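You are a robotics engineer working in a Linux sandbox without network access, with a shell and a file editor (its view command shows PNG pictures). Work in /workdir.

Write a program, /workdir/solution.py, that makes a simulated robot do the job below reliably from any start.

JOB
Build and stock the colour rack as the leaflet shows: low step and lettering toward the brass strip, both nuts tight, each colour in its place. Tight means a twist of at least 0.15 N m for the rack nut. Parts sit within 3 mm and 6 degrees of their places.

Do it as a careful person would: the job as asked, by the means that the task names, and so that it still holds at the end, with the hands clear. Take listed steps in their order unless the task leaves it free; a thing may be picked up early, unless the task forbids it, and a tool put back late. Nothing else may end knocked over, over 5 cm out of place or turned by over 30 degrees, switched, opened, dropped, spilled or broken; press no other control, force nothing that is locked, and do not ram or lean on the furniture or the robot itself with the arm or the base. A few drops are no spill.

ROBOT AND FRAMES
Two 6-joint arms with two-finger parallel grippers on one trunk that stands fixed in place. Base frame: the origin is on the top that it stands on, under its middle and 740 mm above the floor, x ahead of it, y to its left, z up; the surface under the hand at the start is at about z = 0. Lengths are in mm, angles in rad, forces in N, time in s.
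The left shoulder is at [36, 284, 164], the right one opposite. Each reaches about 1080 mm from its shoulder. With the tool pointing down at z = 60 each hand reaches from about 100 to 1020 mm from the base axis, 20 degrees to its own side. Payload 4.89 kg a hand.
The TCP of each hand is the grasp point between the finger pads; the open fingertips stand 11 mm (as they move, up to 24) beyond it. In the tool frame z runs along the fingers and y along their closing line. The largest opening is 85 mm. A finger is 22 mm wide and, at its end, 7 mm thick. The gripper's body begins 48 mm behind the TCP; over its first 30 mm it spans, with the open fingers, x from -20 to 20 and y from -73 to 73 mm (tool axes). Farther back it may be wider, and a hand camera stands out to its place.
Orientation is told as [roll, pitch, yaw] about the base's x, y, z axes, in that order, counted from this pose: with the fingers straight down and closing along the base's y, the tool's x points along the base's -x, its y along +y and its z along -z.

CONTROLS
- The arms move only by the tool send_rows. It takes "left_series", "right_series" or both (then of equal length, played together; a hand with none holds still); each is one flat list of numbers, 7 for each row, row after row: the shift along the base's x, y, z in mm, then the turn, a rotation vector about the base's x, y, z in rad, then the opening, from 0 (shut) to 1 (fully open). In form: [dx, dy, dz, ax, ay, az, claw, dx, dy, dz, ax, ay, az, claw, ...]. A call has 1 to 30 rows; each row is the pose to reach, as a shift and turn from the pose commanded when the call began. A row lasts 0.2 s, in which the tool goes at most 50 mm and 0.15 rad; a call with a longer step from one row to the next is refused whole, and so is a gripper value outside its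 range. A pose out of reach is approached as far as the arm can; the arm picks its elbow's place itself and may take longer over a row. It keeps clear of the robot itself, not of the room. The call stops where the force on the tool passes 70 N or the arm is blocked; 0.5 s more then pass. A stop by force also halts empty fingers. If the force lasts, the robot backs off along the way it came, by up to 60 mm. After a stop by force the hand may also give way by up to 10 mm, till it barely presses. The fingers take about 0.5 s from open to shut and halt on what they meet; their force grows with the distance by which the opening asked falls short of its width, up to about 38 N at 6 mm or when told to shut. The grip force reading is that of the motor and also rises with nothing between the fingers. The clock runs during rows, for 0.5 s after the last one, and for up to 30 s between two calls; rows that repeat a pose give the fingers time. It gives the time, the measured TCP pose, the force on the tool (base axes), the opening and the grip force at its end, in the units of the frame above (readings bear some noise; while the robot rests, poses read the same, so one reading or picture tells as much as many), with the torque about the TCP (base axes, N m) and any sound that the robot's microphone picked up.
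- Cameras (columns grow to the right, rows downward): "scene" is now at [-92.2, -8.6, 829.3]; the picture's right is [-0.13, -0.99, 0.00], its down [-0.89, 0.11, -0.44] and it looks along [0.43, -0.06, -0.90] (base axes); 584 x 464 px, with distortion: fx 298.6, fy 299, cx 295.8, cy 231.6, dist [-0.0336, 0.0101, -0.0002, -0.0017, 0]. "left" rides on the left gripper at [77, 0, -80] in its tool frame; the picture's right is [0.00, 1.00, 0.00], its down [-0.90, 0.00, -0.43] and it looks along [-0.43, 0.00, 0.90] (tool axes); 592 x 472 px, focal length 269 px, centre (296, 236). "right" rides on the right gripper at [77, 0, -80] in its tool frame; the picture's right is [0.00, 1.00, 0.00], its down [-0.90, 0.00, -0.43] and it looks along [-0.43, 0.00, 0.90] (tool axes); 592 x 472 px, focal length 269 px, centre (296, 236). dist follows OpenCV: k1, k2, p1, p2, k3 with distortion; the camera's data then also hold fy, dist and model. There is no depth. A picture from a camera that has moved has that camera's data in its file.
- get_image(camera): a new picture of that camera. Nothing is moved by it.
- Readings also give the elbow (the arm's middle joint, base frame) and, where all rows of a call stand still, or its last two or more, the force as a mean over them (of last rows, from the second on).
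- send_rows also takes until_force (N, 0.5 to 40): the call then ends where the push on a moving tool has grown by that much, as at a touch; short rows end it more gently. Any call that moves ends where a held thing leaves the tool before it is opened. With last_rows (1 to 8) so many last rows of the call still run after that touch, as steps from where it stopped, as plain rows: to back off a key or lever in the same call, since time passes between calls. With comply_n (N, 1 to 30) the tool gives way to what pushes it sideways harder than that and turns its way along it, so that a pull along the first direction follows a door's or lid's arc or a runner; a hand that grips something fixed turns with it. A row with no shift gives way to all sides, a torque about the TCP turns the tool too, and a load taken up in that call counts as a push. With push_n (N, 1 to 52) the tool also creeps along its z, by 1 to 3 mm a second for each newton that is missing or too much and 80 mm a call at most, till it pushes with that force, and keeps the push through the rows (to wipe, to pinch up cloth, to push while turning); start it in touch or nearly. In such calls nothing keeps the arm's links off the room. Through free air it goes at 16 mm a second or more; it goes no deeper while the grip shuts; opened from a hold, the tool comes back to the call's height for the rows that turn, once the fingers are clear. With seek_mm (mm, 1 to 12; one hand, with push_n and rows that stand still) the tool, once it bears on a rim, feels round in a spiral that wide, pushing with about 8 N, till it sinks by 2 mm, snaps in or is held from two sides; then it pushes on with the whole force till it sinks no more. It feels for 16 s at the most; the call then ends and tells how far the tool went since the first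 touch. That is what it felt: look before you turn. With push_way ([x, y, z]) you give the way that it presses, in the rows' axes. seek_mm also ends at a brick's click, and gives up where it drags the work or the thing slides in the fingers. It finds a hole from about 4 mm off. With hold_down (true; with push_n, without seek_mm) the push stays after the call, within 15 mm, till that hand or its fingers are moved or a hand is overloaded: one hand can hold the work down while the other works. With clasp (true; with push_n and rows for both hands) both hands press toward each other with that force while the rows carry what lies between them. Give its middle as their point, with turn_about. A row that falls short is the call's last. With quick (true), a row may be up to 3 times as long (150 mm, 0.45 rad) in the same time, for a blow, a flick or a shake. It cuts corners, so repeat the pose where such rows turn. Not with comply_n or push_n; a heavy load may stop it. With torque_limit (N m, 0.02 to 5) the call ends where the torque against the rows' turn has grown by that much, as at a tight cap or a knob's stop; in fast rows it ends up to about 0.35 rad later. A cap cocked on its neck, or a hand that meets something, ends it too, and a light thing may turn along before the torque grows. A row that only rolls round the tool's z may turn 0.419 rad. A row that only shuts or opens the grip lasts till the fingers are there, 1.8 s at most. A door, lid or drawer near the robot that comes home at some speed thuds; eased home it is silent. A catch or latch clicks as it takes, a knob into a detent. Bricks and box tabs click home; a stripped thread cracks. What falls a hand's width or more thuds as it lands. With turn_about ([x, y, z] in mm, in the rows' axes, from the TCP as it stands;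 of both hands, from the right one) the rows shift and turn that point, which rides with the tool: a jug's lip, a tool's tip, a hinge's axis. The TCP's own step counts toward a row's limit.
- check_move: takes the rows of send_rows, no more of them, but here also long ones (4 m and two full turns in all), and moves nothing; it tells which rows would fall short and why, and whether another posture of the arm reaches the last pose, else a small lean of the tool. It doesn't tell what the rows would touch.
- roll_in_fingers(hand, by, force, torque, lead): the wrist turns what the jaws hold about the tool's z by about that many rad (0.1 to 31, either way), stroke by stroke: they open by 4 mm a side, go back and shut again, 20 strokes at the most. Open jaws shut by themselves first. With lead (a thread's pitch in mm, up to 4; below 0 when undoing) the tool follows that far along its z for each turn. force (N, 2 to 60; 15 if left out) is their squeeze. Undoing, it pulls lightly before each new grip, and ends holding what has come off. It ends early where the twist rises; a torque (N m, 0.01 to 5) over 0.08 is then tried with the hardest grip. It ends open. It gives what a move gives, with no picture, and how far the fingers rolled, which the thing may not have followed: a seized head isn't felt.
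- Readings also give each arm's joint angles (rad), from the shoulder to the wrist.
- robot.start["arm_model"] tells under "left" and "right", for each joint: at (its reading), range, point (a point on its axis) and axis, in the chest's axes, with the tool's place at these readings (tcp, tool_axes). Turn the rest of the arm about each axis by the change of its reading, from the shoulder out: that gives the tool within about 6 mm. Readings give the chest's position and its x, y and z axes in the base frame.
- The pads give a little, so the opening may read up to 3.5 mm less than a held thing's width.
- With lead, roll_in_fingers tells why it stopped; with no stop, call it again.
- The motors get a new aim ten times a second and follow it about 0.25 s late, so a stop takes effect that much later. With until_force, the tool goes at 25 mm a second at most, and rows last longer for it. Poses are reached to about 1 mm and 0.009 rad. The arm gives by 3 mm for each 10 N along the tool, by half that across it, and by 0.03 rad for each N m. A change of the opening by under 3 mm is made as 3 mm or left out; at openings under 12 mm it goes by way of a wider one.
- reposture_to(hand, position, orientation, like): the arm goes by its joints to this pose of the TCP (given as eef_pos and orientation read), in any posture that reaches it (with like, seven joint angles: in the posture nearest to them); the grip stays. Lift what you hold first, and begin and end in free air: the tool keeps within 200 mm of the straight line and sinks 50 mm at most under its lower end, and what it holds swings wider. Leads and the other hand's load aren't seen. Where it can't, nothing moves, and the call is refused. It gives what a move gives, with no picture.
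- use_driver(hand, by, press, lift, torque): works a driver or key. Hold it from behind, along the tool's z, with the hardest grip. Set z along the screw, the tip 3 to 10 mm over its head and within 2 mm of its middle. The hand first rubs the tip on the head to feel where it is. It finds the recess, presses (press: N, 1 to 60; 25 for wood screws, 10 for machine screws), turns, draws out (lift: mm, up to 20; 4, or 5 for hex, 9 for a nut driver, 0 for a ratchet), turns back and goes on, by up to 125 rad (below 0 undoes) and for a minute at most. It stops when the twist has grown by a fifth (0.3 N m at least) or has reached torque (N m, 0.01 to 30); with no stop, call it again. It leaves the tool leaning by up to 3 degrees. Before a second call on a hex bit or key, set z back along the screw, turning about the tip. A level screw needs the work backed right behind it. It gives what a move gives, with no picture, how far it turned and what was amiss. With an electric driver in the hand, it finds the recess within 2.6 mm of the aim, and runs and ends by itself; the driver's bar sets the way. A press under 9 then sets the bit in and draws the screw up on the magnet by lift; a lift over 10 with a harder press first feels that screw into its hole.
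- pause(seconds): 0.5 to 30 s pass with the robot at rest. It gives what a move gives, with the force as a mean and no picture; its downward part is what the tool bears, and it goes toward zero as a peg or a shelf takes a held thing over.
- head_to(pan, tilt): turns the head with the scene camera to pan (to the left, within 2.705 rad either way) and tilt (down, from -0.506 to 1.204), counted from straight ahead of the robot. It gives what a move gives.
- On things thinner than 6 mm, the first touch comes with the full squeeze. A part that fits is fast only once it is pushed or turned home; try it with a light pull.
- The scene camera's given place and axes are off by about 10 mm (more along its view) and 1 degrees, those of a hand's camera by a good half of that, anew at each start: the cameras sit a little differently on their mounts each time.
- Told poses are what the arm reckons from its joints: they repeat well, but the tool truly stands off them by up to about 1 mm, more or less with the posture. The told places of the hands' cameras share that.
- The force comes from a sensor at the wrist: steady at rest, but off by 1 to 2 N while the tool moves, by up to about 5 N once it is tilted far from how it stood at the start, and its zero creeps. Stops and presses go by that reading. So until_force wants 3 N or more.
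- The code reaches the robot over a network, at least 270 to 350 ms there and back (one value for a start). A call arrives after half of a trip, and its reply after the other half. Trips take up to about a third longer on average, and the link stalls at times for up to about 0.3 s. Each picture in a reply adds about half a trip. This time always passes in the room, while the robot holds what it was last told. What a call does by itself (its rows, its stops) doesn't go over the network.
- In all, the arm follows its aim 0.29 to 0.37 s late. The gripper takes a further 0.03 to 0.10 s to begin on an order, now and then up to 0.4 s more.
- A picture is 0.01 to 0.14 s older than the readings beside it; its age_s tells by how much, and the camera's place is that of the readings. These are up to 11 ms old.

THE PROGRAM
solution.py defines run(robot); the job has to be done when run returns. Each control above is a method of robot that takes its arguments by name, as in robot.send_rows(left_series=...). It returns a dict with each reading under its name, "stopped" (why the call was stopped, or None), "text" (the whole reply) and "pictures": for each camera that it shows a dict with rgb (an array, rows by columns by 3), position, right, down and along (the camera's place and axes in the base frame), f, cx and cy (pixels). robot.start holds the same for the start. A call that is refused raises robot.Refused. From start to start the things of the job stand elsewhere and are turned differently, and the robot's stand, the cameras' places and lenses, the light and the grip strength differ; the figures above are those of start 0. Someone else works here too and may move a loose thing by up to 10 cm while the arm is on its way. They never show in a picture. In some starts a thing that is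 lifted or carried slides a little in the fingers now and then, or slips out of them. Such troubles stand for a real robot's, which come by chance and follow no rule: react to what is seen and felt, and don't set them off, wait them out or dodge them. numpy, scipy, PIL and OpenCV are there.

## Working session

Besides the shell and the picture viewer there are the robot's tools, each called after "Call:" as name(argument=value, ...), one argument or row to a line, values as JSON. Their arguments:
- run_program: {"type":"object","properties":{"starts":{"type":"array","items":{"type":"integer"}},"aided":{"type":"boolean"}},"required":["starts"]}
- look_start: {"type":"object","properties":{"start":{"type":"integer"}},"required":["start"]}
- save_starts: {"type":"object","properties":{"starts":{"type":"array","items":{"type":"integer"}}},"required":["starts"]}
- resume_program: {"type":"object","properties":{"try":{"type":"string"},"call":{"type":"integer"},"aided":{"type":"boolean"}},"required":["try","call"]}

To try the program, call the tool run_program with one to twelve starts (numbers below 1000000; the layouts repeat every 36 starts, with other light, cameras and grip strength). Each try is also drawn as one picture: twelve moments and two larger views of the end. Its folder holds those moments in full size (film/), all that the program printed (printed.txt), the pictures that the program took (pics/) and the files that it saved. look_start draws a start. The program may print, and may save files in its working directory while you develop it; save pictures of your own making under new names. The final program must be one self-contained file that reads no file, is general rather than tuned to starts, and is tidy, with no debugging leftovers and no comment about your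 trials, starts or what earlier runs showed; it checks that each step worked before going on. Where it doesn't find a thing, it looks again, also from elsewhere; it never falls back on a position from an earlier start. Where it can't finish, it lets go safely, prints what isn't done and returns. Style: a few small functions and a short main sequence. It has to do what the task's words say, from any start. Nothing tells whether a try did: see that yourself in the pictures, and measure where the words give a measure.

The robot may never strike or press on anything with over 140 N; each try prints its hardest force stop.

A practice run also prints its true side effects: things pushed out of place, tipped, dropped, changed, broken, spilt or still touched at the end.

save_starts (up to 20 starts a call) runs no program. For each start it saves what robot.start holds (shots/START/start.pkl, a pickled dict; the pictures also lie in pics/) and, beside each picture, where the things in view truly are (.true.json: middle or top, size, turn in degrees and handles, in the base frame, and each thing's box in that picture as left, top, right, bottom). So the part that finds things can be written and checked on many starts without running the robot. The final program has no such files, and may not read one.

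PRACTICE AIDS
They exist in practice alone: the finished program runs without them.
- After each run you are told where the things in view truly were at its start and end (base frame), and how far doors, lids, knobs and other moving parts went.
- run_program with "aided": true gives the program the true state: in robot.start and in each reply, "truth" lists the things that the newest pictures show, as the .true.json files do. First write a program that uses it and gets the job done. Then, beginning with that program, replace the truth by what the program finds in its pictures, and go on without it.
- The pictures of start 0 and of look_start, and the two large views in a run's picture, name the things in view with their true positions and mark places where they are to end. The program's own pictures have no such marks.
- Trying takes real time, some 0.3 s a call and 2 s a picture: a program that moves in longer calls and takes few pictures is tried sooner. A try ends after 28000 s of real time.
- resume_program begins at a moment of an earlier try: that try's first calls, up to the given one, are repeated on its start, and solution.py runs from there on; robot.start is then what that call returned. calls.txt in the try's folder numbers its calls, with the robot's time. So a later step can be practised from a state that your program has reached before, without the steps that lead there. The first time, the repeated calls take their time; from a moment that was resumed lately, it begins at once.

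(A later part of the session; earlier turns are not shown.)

```bash
cd /workdir && wc -l src/*.py && cat src/10_geometry.py src/20_parts.py
```

```text
  129 src/10_geometry.py
  259 src/20_parts.py
  267 src/30_vision.py
  245 src/40_world.py
  161 src/50_arm.py
  468 src/60_job.py
 1529 total
"""Builds the colour rack and stocks it as its leaflet shows.

Lengths are in mm and angles in rad. A pose is a 4 x 4 matrix in the base frame. A hand's frame sits at its TCP,
with y along the closing line and z up while the fingers point down. The rack's frame sits under the middle of the
plinth, with x from the brass strip toward the back board.
"""
import colorsys
from contextlib import suppress
from dataclasses import dataclass, field
from itertools import product
from typing import Callable, Sequence

import cv2
import numpy as np
from scipy.optimize import least_squares, linear_sum_assignment
from scipy.spatial.transform import Rotation


class Trouble(Exception):
    """A step did not work."""


# ---------------------------------------------------------------- geometry

X, Y, Z, ROLL, PITCH, YAW = range(6)
UP = np.array([0., 0., 1.])


def frame(x=0., y=0., z=0., roll=0., pitch=0., yaw=0.):
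    pose = np.eye(4)
    pose[:3, :3] = Rotation.from_euler('xyz', [roll, pitch, yaw]).as_matrix()
    pose[:3, 3] = x, y, z
    return pose


def posed(axes, position):
    return np.block([[axes, np.reshape(position, (3, 1))], [0, 0, 0, 1]])


def coords(pose):
    return np.r_[pose[:3, 3], Rotation.from_matrix(pose[:3, :3]).as_euler('xyz')]


def inv(pose):
    return np.linalg.inv(pose)


def apply(pose, points):
    return np.asarray(points, float) @ pose[:3, :3].T + pose[:3, 3]


def raised(pose, height):
    return frame(z=height) @ pose


def withdrawn(hand, distance):
    """A hand's pose drawn back upward, at right angles to its closing line."""
    return frame(*distance * unit(UP - hand[2, 1] * hand[:3, 1])) @ hand


def tilt(pose):
    return float(np.arccos(np.clip(pose[2, 2], -1, 1)))


def heading(pose):
    return float(np.arctan2(pose[1, 0], pose[0, 0]))


def level(pose, z=0.):
    return frame(*pose[:2, 3], z, yaw=heading(pose))


def wrap(angle):
    return (angle + np.pi) % (2 * np.pi) - np.pi


def unit(vectors):
    return vectors / np.maximum(np.linalg.norm(vectors, axis=-1, keepdims=True), 1e-9)


def gap(a, b):
    """Level distance between two poses."""
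    return float(np.linalg.norm(a[:2, 3] - b[:2, 3]))


def ring(radius, z, count=24, x=0., y=0.):
    angles = np.linspace(0, 2 * np.pi, count, endpoint=False)
    return np.column_stack([x + radius * np.cos(angles), y + radius * np.sin(angles), np.full(count, z)])


def corners(box):
    return np.array(list(product(*box)), float)


def skin(boxes, pitch=5.):
    """Points spread over the faces of boxes, each given as its ranges in x, y and z."""
    points = []
    for box in boxes:
        axes = [np.linspace(low, high, int(abs(high - low) / pitch) + 2) for low, high in box]
        grid = np.stack(np.meshgrid(*axes), -1).reshape(-1, 3)
        points.append(grid[((grid == [a[0] for a in axes]) | (grid == [a[-1] for a in axes])).any(1)])
    return np.vstack(points)


def clearance(boxes, pose, points):
    """The least distance of points from boxes that stand at a pose."""
    local = apply(inv(pose), points)
    ranges = np.array(boxes, float)
    local = local[((local > ranges[:, :, 0].min(0) - 40) & (local < ranges[:, :, 1].max(0) + 40)).all(1)]
    outside = np.maximum(np.maximum(ranges[:, None, :, 0] - local, local - ranges[:, None, :, 1]), 0)
    return float(np.sqrt((outside ** 2).sum(2).min(initial=40 ** 2)))


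def hidden_by(box, eye, points, margin=1.):
    """Which points a box hides from an eye."""
    ends = (np.array(box).T + [[-margin], [margin]] - eye)[:, None] / (points - eye + 1e-9)
    enter, leave = ends.min(0).max(1), ends.max(0).min(1)
    return (enter < np.minimum(leave, 1)) & (leave > 0)


def line(start, goal, stride=42.):
    """Poses along a straight line."""
    turn = Rotation.from_matrix(start[:3, :3].T @ goal[:3, :3]).as_rotvec()
    shift = goal[:3, 3] - start[:3, 3]
    count = int(max(np.linalg.norm(shift) / stride, np.linalg.norm(turn) / .13)) + 1
    return [posed(start[:3, :3] @ Rotation.from_rotvec(turn * share).as_matrix(), start[:3, 3] + shift * share)
            for share in np.arange(1, count + 1) / count]


# ---------------------------------------------------------------- shapes
# A shape gives, for an eye in its frame, groups of edge samples: a colour, the points, the way along the edge and
# the way out of the coloured area.

def edge(colour, start, end, out, pitch=5.):
    start, end = np.array(start, float), np.array(end, float)
    count = max(3, int(np.linalg.norm(end - start) / pitch))
    points = np.linspace(start, end, count + 2)[1:-1]
    return colour, points, np.tile(unit(end - start), (count, 1)), np.tile(out, (count, 1))


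def rectangle(colour, xs, ys, z, pitch=6.):
    return ([edge(colour, (xs[0], y, z), (xs[1], y, z), (0, way, 0), pitch) for y, way in zip(ys, (-1, 1))]
            + [edge(colour, (x, ys[0], z), (x, ys[1], z), (way, 0, 0), pitch) for x, way in zip(xs, (-1, 1))])


def circle(colour, radius, z, x=0., count=24):
    out = ring(1, 0, count)
    return colour, ring(radius, z, count, x), np.cross((0, 0, 1), out), out


def plate(colour, profile, half, eye):
    """The silhouette of an upright plate whose profile runs clockwise in x and z. A face that is seen nearly
    edge-on shows no colour and is left out."""
    points = np.insert(np.array(profile + profile[:1], float), 1, 0, axis=1)
    outs = np.cross(unit(np.diff(points, axis=0)), (0, 1, 0))
    facing = ((eye - points[:-1]) * outs).sum(1) > 0
    groups = []
    for start, end, out, rim in zip(points, points[1:], outs, facing):
        for way in np.array([(0, -1, 0), (0, 1, 0)]):
            face = eye @ way > half + .06 * np.linalg.norm(eye - (0, 0, 60))
            if face != rim:
                groups.append(edge(colour, start + half * way, end + half * way, out if face else way))
    for k in np.flatnonzero(facing != np.roll(facing, 1)):
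        if np.cross(outs[k - 1], outs[k])[1] > 0:
            groups.append(edge(colour, points[k] - (0, half, 0), points[k] + (0, half, 0), outs[k - 1] + outs[k]))
    return groups


def lathe(colour, profile, eye, count=40):
    """The silhouette of a convex body that is round about z; its profile lists radii and heights."""
    points = np.vstack([ring(radius, z, 40) for radius, z in profile])
    middle = points.mean(0)
    ahead, *across = np.linalg.svd([middle - eye])[2]
    flat = (points - eye) @ np.transpose(across) / ((points - eye) @ ahead)[:, None]
    hull = cv2.convexHull(np.float32(1000 * flat), returnPoints=False)[:, 0]
    hull = np.r_[hull, hull[0]]
    run = np.r_[0, np.cumsum(np.linalg.norm(np.diff(flat[hull], axis=0), axis=1))]
    steps = np.linspace(0, run[-1], count, endpoint=False)
    outline = np.column_stack([np.interp(steps, run, values) for values in points[hull].T])
    along = unit(np.roll(outline, -1, 0) - np.roll(outline, 1, 0))
    out = unit(np.cross(along, outline - eye))
    return colour, outline, along, out * np.sign(((outline - middle) * out).sum(1))[:, None]


def can_profile(radius, bottom, top, rim=1.1):
    return [(radius - rim, bottom), (radius - .3 * rim, bottom + .3 * rim), (radius, bottom + rim),
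            (radius, top - rim), (radius - .3 * rim, top - .3 * rim), (radius - rim, top)]


def only(group, keep):
    return group[0], *(values[keep] for values in group[1:])


def moved_edges(groups, pose):
    return [(colour, apply(pose, points), along @ pose[:3, :3].T, out @ pose[:3, :3].T)
            for colour, points, along, out in groups]


def edge_probes(groups, offset=3., stride=2):
    """Pairs of points just inside and just outside edges."""
    return [(colour, (points - offset * out)[::stride], (points + offset * out)[::stride])
            for colour, points, _, out in groups]


def plate_probes(colour, spots, beyond):
    """Pairs of points in a plate and in the air, beside it and beyond its profile."""
    inner = np.insert(np.array(spots, float), 1, 0, axis=1)
    return [(colour, inner, inner + shift) for shift in ((0, 14, 8), (0, -14, 8))] + [
        (colour, inner, np.insert(np.array(beyond, float), 1, 0, axis=1))]


def drum_probes(colour, radius, height):
    """Pairs of points in a cylinder and in the air round and above it."""
    return [(colour, ring(radius - 5, z, 8), ring(radius + 6, z, 8)) for z in (4, height - 4)] + [
        (colour, ring(5, height - 4, 8), ring(9, height + 12, 8))]


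# ---------------------------------------------------------------- the parts

COLOURS = {'red': (356, .72), 'orange': (20, .78), 'green': (124, .56), 'blue': (226, .65),
           'black': (0, 0), 'beige': (31, .35), 'purple': (273, .66), 'yellow': (50, .83),
           'gold': (43, .72), 'pink': (333, .42), 'silver': (215, .09), 'teal': (180, .8),
           'brass': (42, .78), 'rose': (350, .38), 'plum': (303, .24)}
SIDE_Y, POCKETS = 114., (75., 25., -25., -75.)
STEPS = (-52.5, 38.), (-5.5, 66.), (41.5, 94.)
FLOORS = 0, 18, 49, 77, 105     # the heights of the table, the plinth and the shelves
SIDE_PROFILE = [(-80, 16), (-80, 36), (-33, 36), (-33, 64), (14, 64), (14, 92), (61, 92), (61, 103), (68, 103),
                (68, 92), (73.2, 92), (73.2, 103), (80, 103), (80, 16), (52, 16), (52, 6.5), (-67, 6.5), (-67, 16)]
BOARD_HALF = [(114, 128), (120, 126.4), (124.4, 122), (126, 116), (126, 0), (117.6, 0), (117.6, 12), (110.4, 12),
              (110.4, 0)]
BOARD_PROFILE = [(-x, z) for x, z in reversed(BOARD_HALF)] + BOARD_HALF
BOTTLE_PROFILE = [(14, 0), (15, 1), (15, 27), (12.5, 34), (9, 36.5)]
BOTTLE_CAP = (-9, 9), (-9, 9), (37, 68)
LEANS = 0, .25, -.25, .45, -.45, .65
QUARTER = np.pi / 2
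TIPPING = .65, .65 - QUARTER    # the farthest that a hand near the table leans toward its camera, and away from it
ALL_ROUND = np.arange(16) * np.pi / 8


def tip_depth(opening):
    """How far the fingertips stand beyond the TCP."""
    return np.sqrt(57.15 ** 2 - (opening / 2 - 5.4) ** 2) - 32.4


class Hold:
    """A way to hold a part: the width between the pads, and the hand's pose in the part's frame. It is given by
    the pinch, the hand's frame moved to 6 mm from the fingertips."""

    def __init__(self, width, pinch, cost=0.):
        self.width, self.pose, self.cost = width, pinch @ frame(z=tip_depth(width) - 6), cost


def pinch(tips, x=0., yaw=0., lean=0.):
    """The pinch on an upright part that has the fingertips at a height."""
    return frame(x, 0, tips + 11 * abs(np.sin(lean)) + 6 * np.cos(lean), pitch=-lean, yaw=yaw)


def round_holds(width, tips, height):
    """Holds on a container: upright, lying, on its head, and from end to end."""
    return ([Hold(width, pinch(tips, lean=lean)) for lean in (*LEANS, TIPPING[1], QUARTER, -QUARTER)]
            + [Hold(width, frame(z=height, pitch=np.pi) @ pinch(tips, lean=lean)) for lean in TIPPING if width == 30]
            + [Hold(height, frame(z=height / 2, roll=roll), 1) for roll in (QUARTER, -QUARTER)])


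def edge_hold(yaw, lean):
    """A hold on both ends of a side's top step, which can be taken while the side lies flat."""
    back = np.sign(lean) * (11 * np.cos(lean) + 6 * abs(np.sin(lean)) - 2)
    return Hold(66, frame(47, 0, 75, yaw=yaw) @ frame(-back, pitch=-lean), 9)


@dataclass(eq=False)
class Kind:
    """What is known of a kind of part."""
    name: str
    shape: Callable
    probes: list
    boxes: list
    holds: Sequence = ()
    turns: Sequence = (0.,)             # the yaws at which it may lie and look different
    symmetry: Sequence = (0.,)          # the yaws at which it looks the same
    entry: float = 6.                   # how far above its place it first meets the rack
    play: Sequence = (2, 2, 0, 0, 0, 0)     # how far it may sit off its place, in each coordinate
    rest: float = 0.                    # the height of its frame before it is picked up
    stand: Sequence = ()                # boxes round the stand that it is taken from
    rolls: Sequence = (0.,)             # the rolls at which it may come to lie when it falls
    lidded: bool = False                # whether only the seam of a lid tells its top from its bottom

    def __post_init__(self):
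        self.round, self.top = len(self.turns) == 1, self.boxes[-1][2][1]
        self.points = skin(self.boxes) if not self.round else np.vstack(
            [ring(xs[1], z, 16) for xs, _, zs in self.boxes for z in np.linspace(*zs, 8)])
        self.middle, self.size = (self.points.min(0) + self.points.max(0)) / 2, np.ptp(self.points, axis=0)
        self.stand_points = skin(self.stand) if self.stand else np.zeros((0, 3))


def plinth_edges(eye):
    slots = [group for y in (-SIDE_Y, SIDE_Y) for group in rectangle('dark', (-64.8, 56.8), (y - 3.8, y + 3.8), 18)]
    return slots + rectangle('brass', (-87, -79), (-90, 90), 18, 9.)


def pocket_edges(eye):
    return [circle('dark', 15.8, 11, x) for x in POCKETS]


def shelf_edges(eye):
    holes = [circle('dark', 3.3, 11, x, 8) for x in (-SIDE_Y, SIDE_Y)]
    rims = [rim for rim in rectangle('light', (-126, 126), (-22, 22), 11, 12.) if (eye - rim[1][0]) @ rim[3][0] < 0]
    return pocket_edges(eye) + holes + rims


def nut_edges(eye):
    return [lathe('brass', can_profile(11.1, 4.1, 13.1, .2), eye), circle('dark', 2.7, 13.1, count=16)]


def container(colour, name, height, tips):
    return Kind(f'{colour} {name}', lambda eye: [lathe(colour, can_profile(15, 0, height), eye)],
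                drum_probes(colour, 15, height), [((-15, 15), (-15, 15), (0, height))], round_holds(30, tips, height),
                symmetry=ALL_ROUND, rolls=(0, QUARTER), lidded=True)


def bottle(colour):
    def edges(eye):
        body = lathe(colour, BOTTLE_PROFILE, eye)
        return [only(body, ~hidden_by(BOTTLE_CAP, eye, body[1]))] + [circle(colour, 6.6, 68)] * int(eye[2] > 100)

    return Kind(f'{colour} bottle', edges, drum_probes(colour, 15, 28), [((-15, 15), (-15, 15), (0, 35)), BOTTLE_CAP],
                round_holds(17.5, 42, 68), symmetry=ALL_ROUND, rolls=(0, QUARTER))


PLINTH = Kind('plinth', plinth_edges, edge_probes(plinth_edges(None)), [((-90, 90), (-135, 135), (0, 18))],
              turns=np.arange(-.5, .5, .03))
SIDE = Kind('side', lambda eye: plate('rose', SIDE_PROFILE, 3, eye),
            plate_probes('rose', [(-74, 30), (-45, 30), (-27, 58), (2, 58), (20, 86), (48, 86), (75, 86), (75, 58)],
                         [(-88, 30), (-45, 44), (-41, 58), (2, 72), (6, 86), (48, 102), (88, 86), (88, 58)]),
            [((-80, -33), (-3, 3), (6, 45)), ((-33, 14), (-3, 3), (6, 73)), ((14, 80), (-3, 3), (6, 103)),
             ((35, 40), (-3, 3), (103, 117))],
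            [Hold(6, pinch(56, 22)), Hold(6, pinch(56, 22, np.pi), 1)]
            + [edge_hold(yaw, lean) for yaw in (QUARTER, -QUARTER) for lean in TIPPING],
            turns=np.arange(-np.pi, np.pi, .06), entry=10, play=(2, 2, 1, .01, .01, .02),
            stand=[((-84, 82), (-20, 20), (0, 16))], rolls=(0, QUARTER, -QUARTER))
SHELF = Kind('shelf', shelf_edges, edge_probes(pocket_edges(None), 4.), [((-126, 126), (-22, 22), (0, 11))],
             [Hold(44, pinch(1.8, x, lean=lean), abs(x) / 40) for x in (0, -40, 40) for lean in LEANS]
             + [Hold(18.4, pinch(6.2, x, QUARTER), abs(x) / 40 + 3) for x in (0, -50, 50)],
             turns=np.arange(-QUARTER, QUARTER, .05), symmetry=(0, np.pi), entry=25,
             play=(2, 2, 1, .01, .01, .02))
BOARD = Kind('back board', lambda eye: plate('plum', BOARD_PROFILE, 2, eye),
             plate_probes('plum', list(product((-119, 119), (40, 80))) + list(product(range(-100, 101, 40), [121])),
                          list(product((-135, 135), (40, 80))) + list(product(range(-100, 101, 40), [138]))),
             [((-126, 126), (-2, 2), (0, 128))], [Hold(4, pinch(94, yaw=yaw)) for yaw in (0, np.pi)],
             turns=np.arange(-np.pi, 0, .04), entry=30, play=(2, 0, 1, .04, .01, .02), rest=5,
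             stand=[((-80, 80), (-31, 31), (-5, 2)), ((-80, 80), (-14, 14), (2, 20))])
NUT = Kind('nut', nut_edges, drum_probes('brass', 11.1, 13), [((-11.5, 11.5), (-11.5, 11.5), (0, 13))],
           [Hold(22.6, pinch(3.5)), Hold(22.6, pinch(8), 5)], symmetry=ALL_ROUND, entry=14)
ROWS = [{colour: container(colour, 'pot', 26, 9) for colour in ('gold', 'pink', 'silver', 'teal')},
        {colour: container(colour, 'jar', 42, 18) for colour in ('black', 'beige', 'purple', 'yellow')},
        {colour: bottle(colour) for colour in ('red', 'orange', 'green', 'blue')}]

# The discs of the leaflet's plan, by row and from left to right, in a frame on the table under the plan's middle.
DISCS = np.array([[(9. * row, 19.1 * column, 42.4 + 15.4 * row) for column in (1.5, .5, -.5, -1.5)]
                  for row in (-1, 0, 1)])
LEAN = frame(pitch=-np.pi / 3)
BACKDROP = [((-24 + 15 * k, 140), (-112, 314), (26 * k, 26 * k + 26)) for k in range(11)] + [
    ((183, 190), (-800, 800), (0, 600))]


def plan_edges(eye):
    return [group for disc in DISCS.reshape(-1, 3) for group in moved_edges([circle('ink', 6, 0, count=10)],
                                                                            frame(*disc) @ LEAN)]


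def hand_boxes(opening):
    """Pads, finger links, palm, camera and body of a hand."""
    pad, tip = opening / 2, -tip_depth(opening)
    finger = [((-11, 11), (pad, pad + 7.5), (tip, tip + 6)), ((-11, 11), (pad, pad + 13.5), (tip + 6, tip + 40)),
              ((-16, 16), (pad, pad + 33), (tip + 40, 50)), ((-20, 20), (0, max(67, pad + 33)), (50, 95))]
    mirrored = [(xs, (-ys[1], -ys[0]), zs) for xs, ys, zs in finger]
    return finger + mirrored + [((-99, 55), (-18, 18), (82, 125)), ((-48, 48), (-48, 48), (98, 300))]


def lowest(boxes, pose):
    return min(apply(pose, corners(box))[:, 2].min() for box in boxes)


def finger_edges(eye):
    return [group for y in (-43.1, 43.1) for group in (edge('dark', (-8, y, -11), (8, y, -11), (0, 0, -1), 2.),
                                                       edge('dark', (11.2, y, -7), (11.2, y, 24), (1, 0, 0), 3.))]
```

```bash
cd /workdir && cat src/30_vision.py
```

```text
# ---------------------------------------------------------------- seeing

MOUNT = np.array([[0, .90345, .4287, -76.9], [1, 0, 0, 0], [0, .4287, -.90345, 80.1], [0, 0, 0, 1]])
SHADES = {'dark': (-.3, -.5, -.2), 'light': (.3, .5, .2), 'ink': (-.1, -.5, -.4), 'black': (-.3, -.5, -.2),
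          'silver': (-1.7, .3, 2.2), 'rose': (.6, -1.5, .9)}


def weights(colour):
    """The mix of red, green and blue that sets a colour off from grey."""
    if colour in SHADES:
        return np.float32(SHADES[colour])
    rgb = np.array(colorsys.hsv_to_rgb(COLOURS[colour][0] / 360, COLOURS[colour][1], 1))
    return np.float32(unit(rgb - rgb.mean()) * 1.5)


def likeness(rgb, colour):
    """How much each pixel looks like a colour, from 0 to 1."""
    hue, saturation, value = cv2.split(cv2.cvtColor(np.float32(rgb), cv2.COLOR_RGB2HSV))
    if colour == 'black':
        return np.clip((.55 - value) / .25, 0, 1) * (saturation < .3)
    wanted, strength = COLOURS[colour]
    off = ((hue - wanted + 180) % 360 - 180) / (9 + 2 / strength)
    return np.exp(-off ** 2) * np.interp(saturation / strength, (.3, .75, 1.4, 2.2), (0, 1, 1, 0)).astype(np.float32)


class View:
    """A picture from a hand's camera, with the camera's corrected pose."""

    def __init__(self, picture, arm):
        self.arm, self.opening = arm, arm.opening
        axes = np.column_stack([picture[key] for key in ('right', 'down', 'along')])
        self.told = posed(Rotation.from_matrix(axes).as_matrix(), picture['position'])
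        self.focal, self.centre = picture['f'], np.array([picture['cx'], picture['cy']]) - .5
        self.rgb = np.asarray(picture['rgb'], np.float32)
        self.hidden = np.zeros(self.rgb.shape[:2], np.uint8)
        pixels = self.rgb[:270:3, ::3].reshape(-1, 3)
        self.rgb /= np.median(pixels[np.ptp(pixels, axis=1) < .25 * pixels.max(1)], axis=0) + 1

    @property
    def hand(self):
        return self.arm.frame_error @ self.told @ inv(MOUNT)

    @property
    def camera(self):
        return self.arm.frame_error @ self.told @ self.arm.mount_error

    def project(self, points, camera=None):
        local = apply(inv(self.camera if camera is None else camera), points)
        return local[..., :2] / np.maximum(local[..., 2:], 1) * self.focal + self.centre

    def shows(self, points):
        return (sample(np.float32(self.hidden), self.project(points)[None]) == 0).all()

    def distance(self, points):
        return np.linalg.norm(points - self.camera[:3, 3])

    def hide(self, points):
        """Leave out the part of the picture that a convex body covers."""
        hull = cv2.convexHull(np.clip(self.project(points), -3000, 3000).round().astype(np.int32))
        cv2.fillConvexPoly(self.hidden, hull, 1)
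        cv2.polylines(self.hidden, [hull], True, 1, 3)

    def hide_hand(self, other=None):
        """Leave out the fingers of the hand that took the picture, or of the other arm."""
        pose, opening = (other.pose, other.opening) if other else (self.hand, self.opening)
        for box in hand_boxes(opening)[:-2]:
            self.hide(apply(pose, corners(box)))
        return self

    def cue(self, colour, strict=False):
        """One number for each pixel, higher on things of that colour; NaN where the picture is hidden."""
        if strict and colour in COLOURS:
            image = likeness(cv2.blur(self.rgb, (3, 3)), colour)
        else:
            image = self.rgb @ weights(colour) * (4 if strict else 1)
        image[self.hidden > 0] = np.nan
        return image


def sample(image, pixels):
    return cv2.remap(image, np.float32(pixels), None, cv2.INTER_LINEAR, borderValue=(np.nan,) * 4)


class Map:
    """What several views show on level planes round a pose."""

    def __init__(self, views, around, span, step=3.):
        self.views, self.around, self.step, self.rays = views, around, step, {}
        self.axes = [np.arange(-half, half + 1, step) for half in span]

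    def layer(self, images, z):
        """The images as they fall on the plane at height z, the nearer views counting more."""
        grid = np.stack(np.meshgrid(*self.axes, z, indexing='ij'), -1)[:, :, 0]
        total = count = 0
        for view, image in zip(self.views, images):
            to_camera = inv(view.camera) @ self.around
            x, y, depth = cv2.split(cv2.transform(np.float32(grid), to_camera[:3]))
            scale = np.float32(view.focal) / np.maximum(depth, 1)
            values = sample(image, cv2.merge([x * scale, y * scale]) + np.float32(view.centre))
            weight = np.isfinite(values) / (x * x + y * y + depth * depth)
            total, count = total + cv2.patchNaNs(values, 0) * weight, count + weight
        return np.float32(total / np.where(count > 1e-6, count, np.nan))

    def search(self, probes, turns=(0.,), count=1):
        """The poses at which a part's probes show best, each with a score of up to 1. A probe is a colour, points
        that should have it, and as many points nearby that should not."""
        margin = int(max(np.linalg.norm(outer[:, :2], axis=1).max() for _, _, outer in probes) / self.step) + 3
        rows, columns = map(len, self.axes)
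        layers = {}
        for colour in {probe[0] for probe in probes}:
            images = [view.cue(colour, strict=True) for view in self.views]
            for z in {z for probe in probes if probe[0] == colour for z in np.vstack(probe[1:])[:, 2].round()}:
                layers[colour, z] = np.pad(self.layer(images, z), margin, constant_values=np.nan)

        def window(colour, point):
            i, j = (point[:2] / self.step).round().astype(int) + margin
            return layers[colour, point[2].round()][i:i + rows, j:j + columns]

        best, best_turn = np.full((rows, columns), -1.), np.zeros((rows, columns))
        for turn in turns:
            score = sum(np.clip(cv2.patchNaNs(window(colour, a) - window(colour, b), 0), -1, 1)
                        for colour, *pairs in probes for a, b in zip(*apply(frame(yaw=turn), pairs)))
            score /= sum(len(probe[1]) for probe in probes)
            best_turn[score > best] = turn
            best = np.maximum(best, score)
        found = []
        for _ in range(count):
            i, j = np.unravel_index(best.argmax(), best.shape)
            x, y = self.axes[0][i], self.axes[1][j]
            found.append((self.around @ frame(x, y, yaw=best_turn[i, j]), best[i, j]))
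            best[np.hypot(*np.meshgrid(self.axes[0] - x, self.axes[1] - y, indexing='ij')) < 28] = -1
        return found


class Scatter:
    """A search for a part in any attitude: random poses, of which the best are varied round after round."""

    def __init__(self, views, kind):
        self.views, self.kind, self.random = views, kind, np.random.default_rng(0)
        self.images = {colour: [view.cue(colour, strict=True) for view in views]
                       for colour in {probe[0] for probe in kind.probes}}

    def score(self, turns, middles):
        """How well the part's probes show at each pose, up to 1."""
        total = 0
        for colour, *pairs in self.kind.probes:
            pairs = [(points - self.kind.middle) @ turns.transpose(0, 2, 1) + middles[:, None] for points in pairs]
            for view, image in zip(self.views, self.images[colour]):
                inner, outer = (sample(image, view.project(points)) for points in pairs)
                total += np.nan_to_num(np.clip(inner - outer, -1, 1)).sum(1)
        return total / len(self.views) / sum(len(probe[1]) for probe in self.kind.probes)

    def throw(self, around, span, count=20000, keep=150):
        """The best of many poses in which the part rests on the table or at a height of the rack."""
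        turns = Rotation.from_euler('xz', np.column_stack([self.random.choice(self.kind.rolls, count),
                                                           self.random.uniform(0, 2 * np.pi, count)])).as_matrix()
        heights = self.random.choice((0, 0, *FLOORS), count) + abs(turns[:, 2]) @ self.kind.size / 2
        middles = np.column_stack([around[:2, 3] + self.random.uniform(-1, 1, (count, 2)) * span, heights])
        best = np.argsort(-self.score(turns, middles))[:keep]
        return turns[best], middles[best]

    def search(self, around, span, count=10):
        throws = [self.throw(around, span) for _ in range(int(np.prod(span) / 2e4) + 1)]
        turns, middles = map(np.concatenate, zip(*throws))
        scores = self.score(turns, middles)
        for reach in np.geomspace(12, 1, 60):
            spins = self.random.normal(0, 1.5 * reach / self.kind.size.max(), middles.shape)
            new = Rotation.from_rotvec(spins).as_matrix() @ turns, middles + self.random.normal(0, reach / 2, spins.shape)
            better = (fresh := self.score(*new)) > scores
            turns[better], middles[better], scores[better] = new[0][better], new[1][better], fresh[better]
        found = []
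        while len(found) < count and scores.max() > 0:
            best = scores.argmax()
            pose = posed(turns[best], middles[best])
            found.append((pose @ frame(*-self.kind.middle), scores[best]))
            scores[(np.linalg.norm(middles - middles[best], axis=1) < 12) & (turns[:, :, 2] @ pose[:3, 2] > .85)] = 0
        return found


def match(view, shape, pose, reach):
    """For the shape's edge points in view: each point, the pixel at which an edge crosses its normal, that normal,
    and whether the edge is distinct."""
    offsets = np.arange(-reach - 1.5, reach + 1.6, .5)
    groups = shape(apply(inv(pose), view.camera[:3, 3]))
    images = {colour: view.cue(colour) for colour in {group[0] for group in groups}}
    parts = [[np.zeros((0, 3)), np.zeros((0, 2)), np.zeros((0, 2)), np.zeros(0, bool)]]
    for colour, points, along, out in groups:
        pixels = view.project(apply(pose, points))
        tangents = unit(view.project(apply(pose, points + along)) - pixels)
        normals = tangents[:, ::-1] * [1, -1]
        normals *= np.sign(((view.project(apply(pose, points + out)) - pixels) * normals).sum(1))[:, None]
        lines = pixels[:, None] + offsets[:, None] * normals[:, None]
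        profile = np.mean([sample(images[colour], lines + k * tangents[:, None]) for k in (-1, 0, 1)], 0)
        shown = np.isfinite(profile).all(1)
        profile = np.nan_to_num(profile)
        fall = profile[:, :-4] + profile[:, 1:-3] - profile[:, 3:-1] - profile[:, 4:]
        peak = 1 + (fall * (1 - .3 * (offsets[2:-2] / reach) ** 2))[:, 1:-1].argmax(1)
        before, best, after = [fall[np.arange(len(fall)), peak + k] for k in (-1, 0, 1)]
        fine = np.clip(.5 * (after - before) / np.maximum(2 * best - before - after, 1e-6), -1, 1)
        hits = pixels + (offsets[2:-2][peak] + .5 * fine)[:, None] * normals
        parts.append([values[shown] for values in (points, hits, normals, best > .07)])
    return [np.concatenate(column) for column in zip(*parts)]


def misfit(view, matched, pose, camera=None):
    points, hits, normals, distinct = matched
    return ((view.project(apply(pose, points), camera) - hits) * normals).sum(1) * distinct


def agreement(views, shape, pose):
    """The share of a shape's edges in view that the pictures show where the pose puts them."""
    matches = [match(view, shape, pose, 2) for view in views]
    agree = np.concatenate([(abs(misfit(view, matched, pose)) < 1) & matched[3]
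                            for view, matched in zip(views, matches)])
    return agree.sum() / max(len(agree), 16)


def refine(views, shape, pose, slack=(5, 5, 0, 0, 0, .1), reaches=(6, 3, 2)):
    """Fit a shape's edges to pictures; slack is how far the pose may be off in each of its own six coordinates."""
    free = np.flatnonzero(slack)
    scale, step = np.eye(6)[:, free] * np.array(slack)[free], np.zeros(len(free))

    def moved(values):
        return pose @ frame(*scale @ values)

    def errors(values, matches, usual):
        off = np.concatenate([misfit(view, matched, moved(values)) for view, matched in zip(views, matches)])
        return np.r_[np.sign(off) * usual * np.sqrt(np.log1p((off / usual) ** 2)), values]

    for reach in reaches:
        matches = [match(view, shape, moved(step), reach) for view in views]
        step = least_squares(errors, step, max_nfev=15, args=(matches, .2 * reach)).x
    return moved(step)


def spot_plinth(view, around, span, turn):
    """The plinth's pose as one view shows it, with a camera that may sit well off its told place."""
    found = [Map([view], raised(around, z), span).search(PLINTH.probes, np.arange(-turn, turn, .03))[0]
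             for z in range(-28, 29, 7)]
    return refine([view], plinth_edges, max(found, key=lambda item: item[1])[0], (5, 5, 5, .03, .03, .1))


def calibrate(arm, views, plinth):
    """Find how the camera truly sits on the hand from views of the plinth and the open fingers. Gives the
    plinth's pose."""
    sightings = [(view, plinth_edges, spot_plinth(view, plinth, (140, 170), .09)) for view in views]
    start, plinth = arm.mount_error, frame(*plinth[:2, 3], yaw=coords(plinth)[YAW])
    scale, values = np.array([8, 8, 8, .012, .012, .012, 20, 20, 1, .1]), np.zeros(10)

    def unpack(values):
        full = values * scale
        return start @ frame(*full[:6]), plinth @ frame(*full[6:9], yaw=full[9])

    def errors(values):
        mount, pose = unpack(values)
        return np.concatenate([misfit(view, matched, pose if shape is plinth_edges else view.hand,
                                      arm.frame_error @ view.told @ mount)
                               for (view, shape, _), matched in zip(sightings, matches)] + [.5 * values])

    for loss, reach in ('soft_l1', 2), ('soft_l1', 5), ('cauchy', 2), ('cauchy', 2):
        matches = [match(*sighting, reach) for sighting in sightings]
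        values = least_squares(errors, values, loss=loss, f_scale=.4).x
        arm.mount_error, pose = unpack(values)
        sightings = [(view, plinth_edges, pose) for view in views] + [(view, finger_edges, view.hand) for view in views]
    return pose
```

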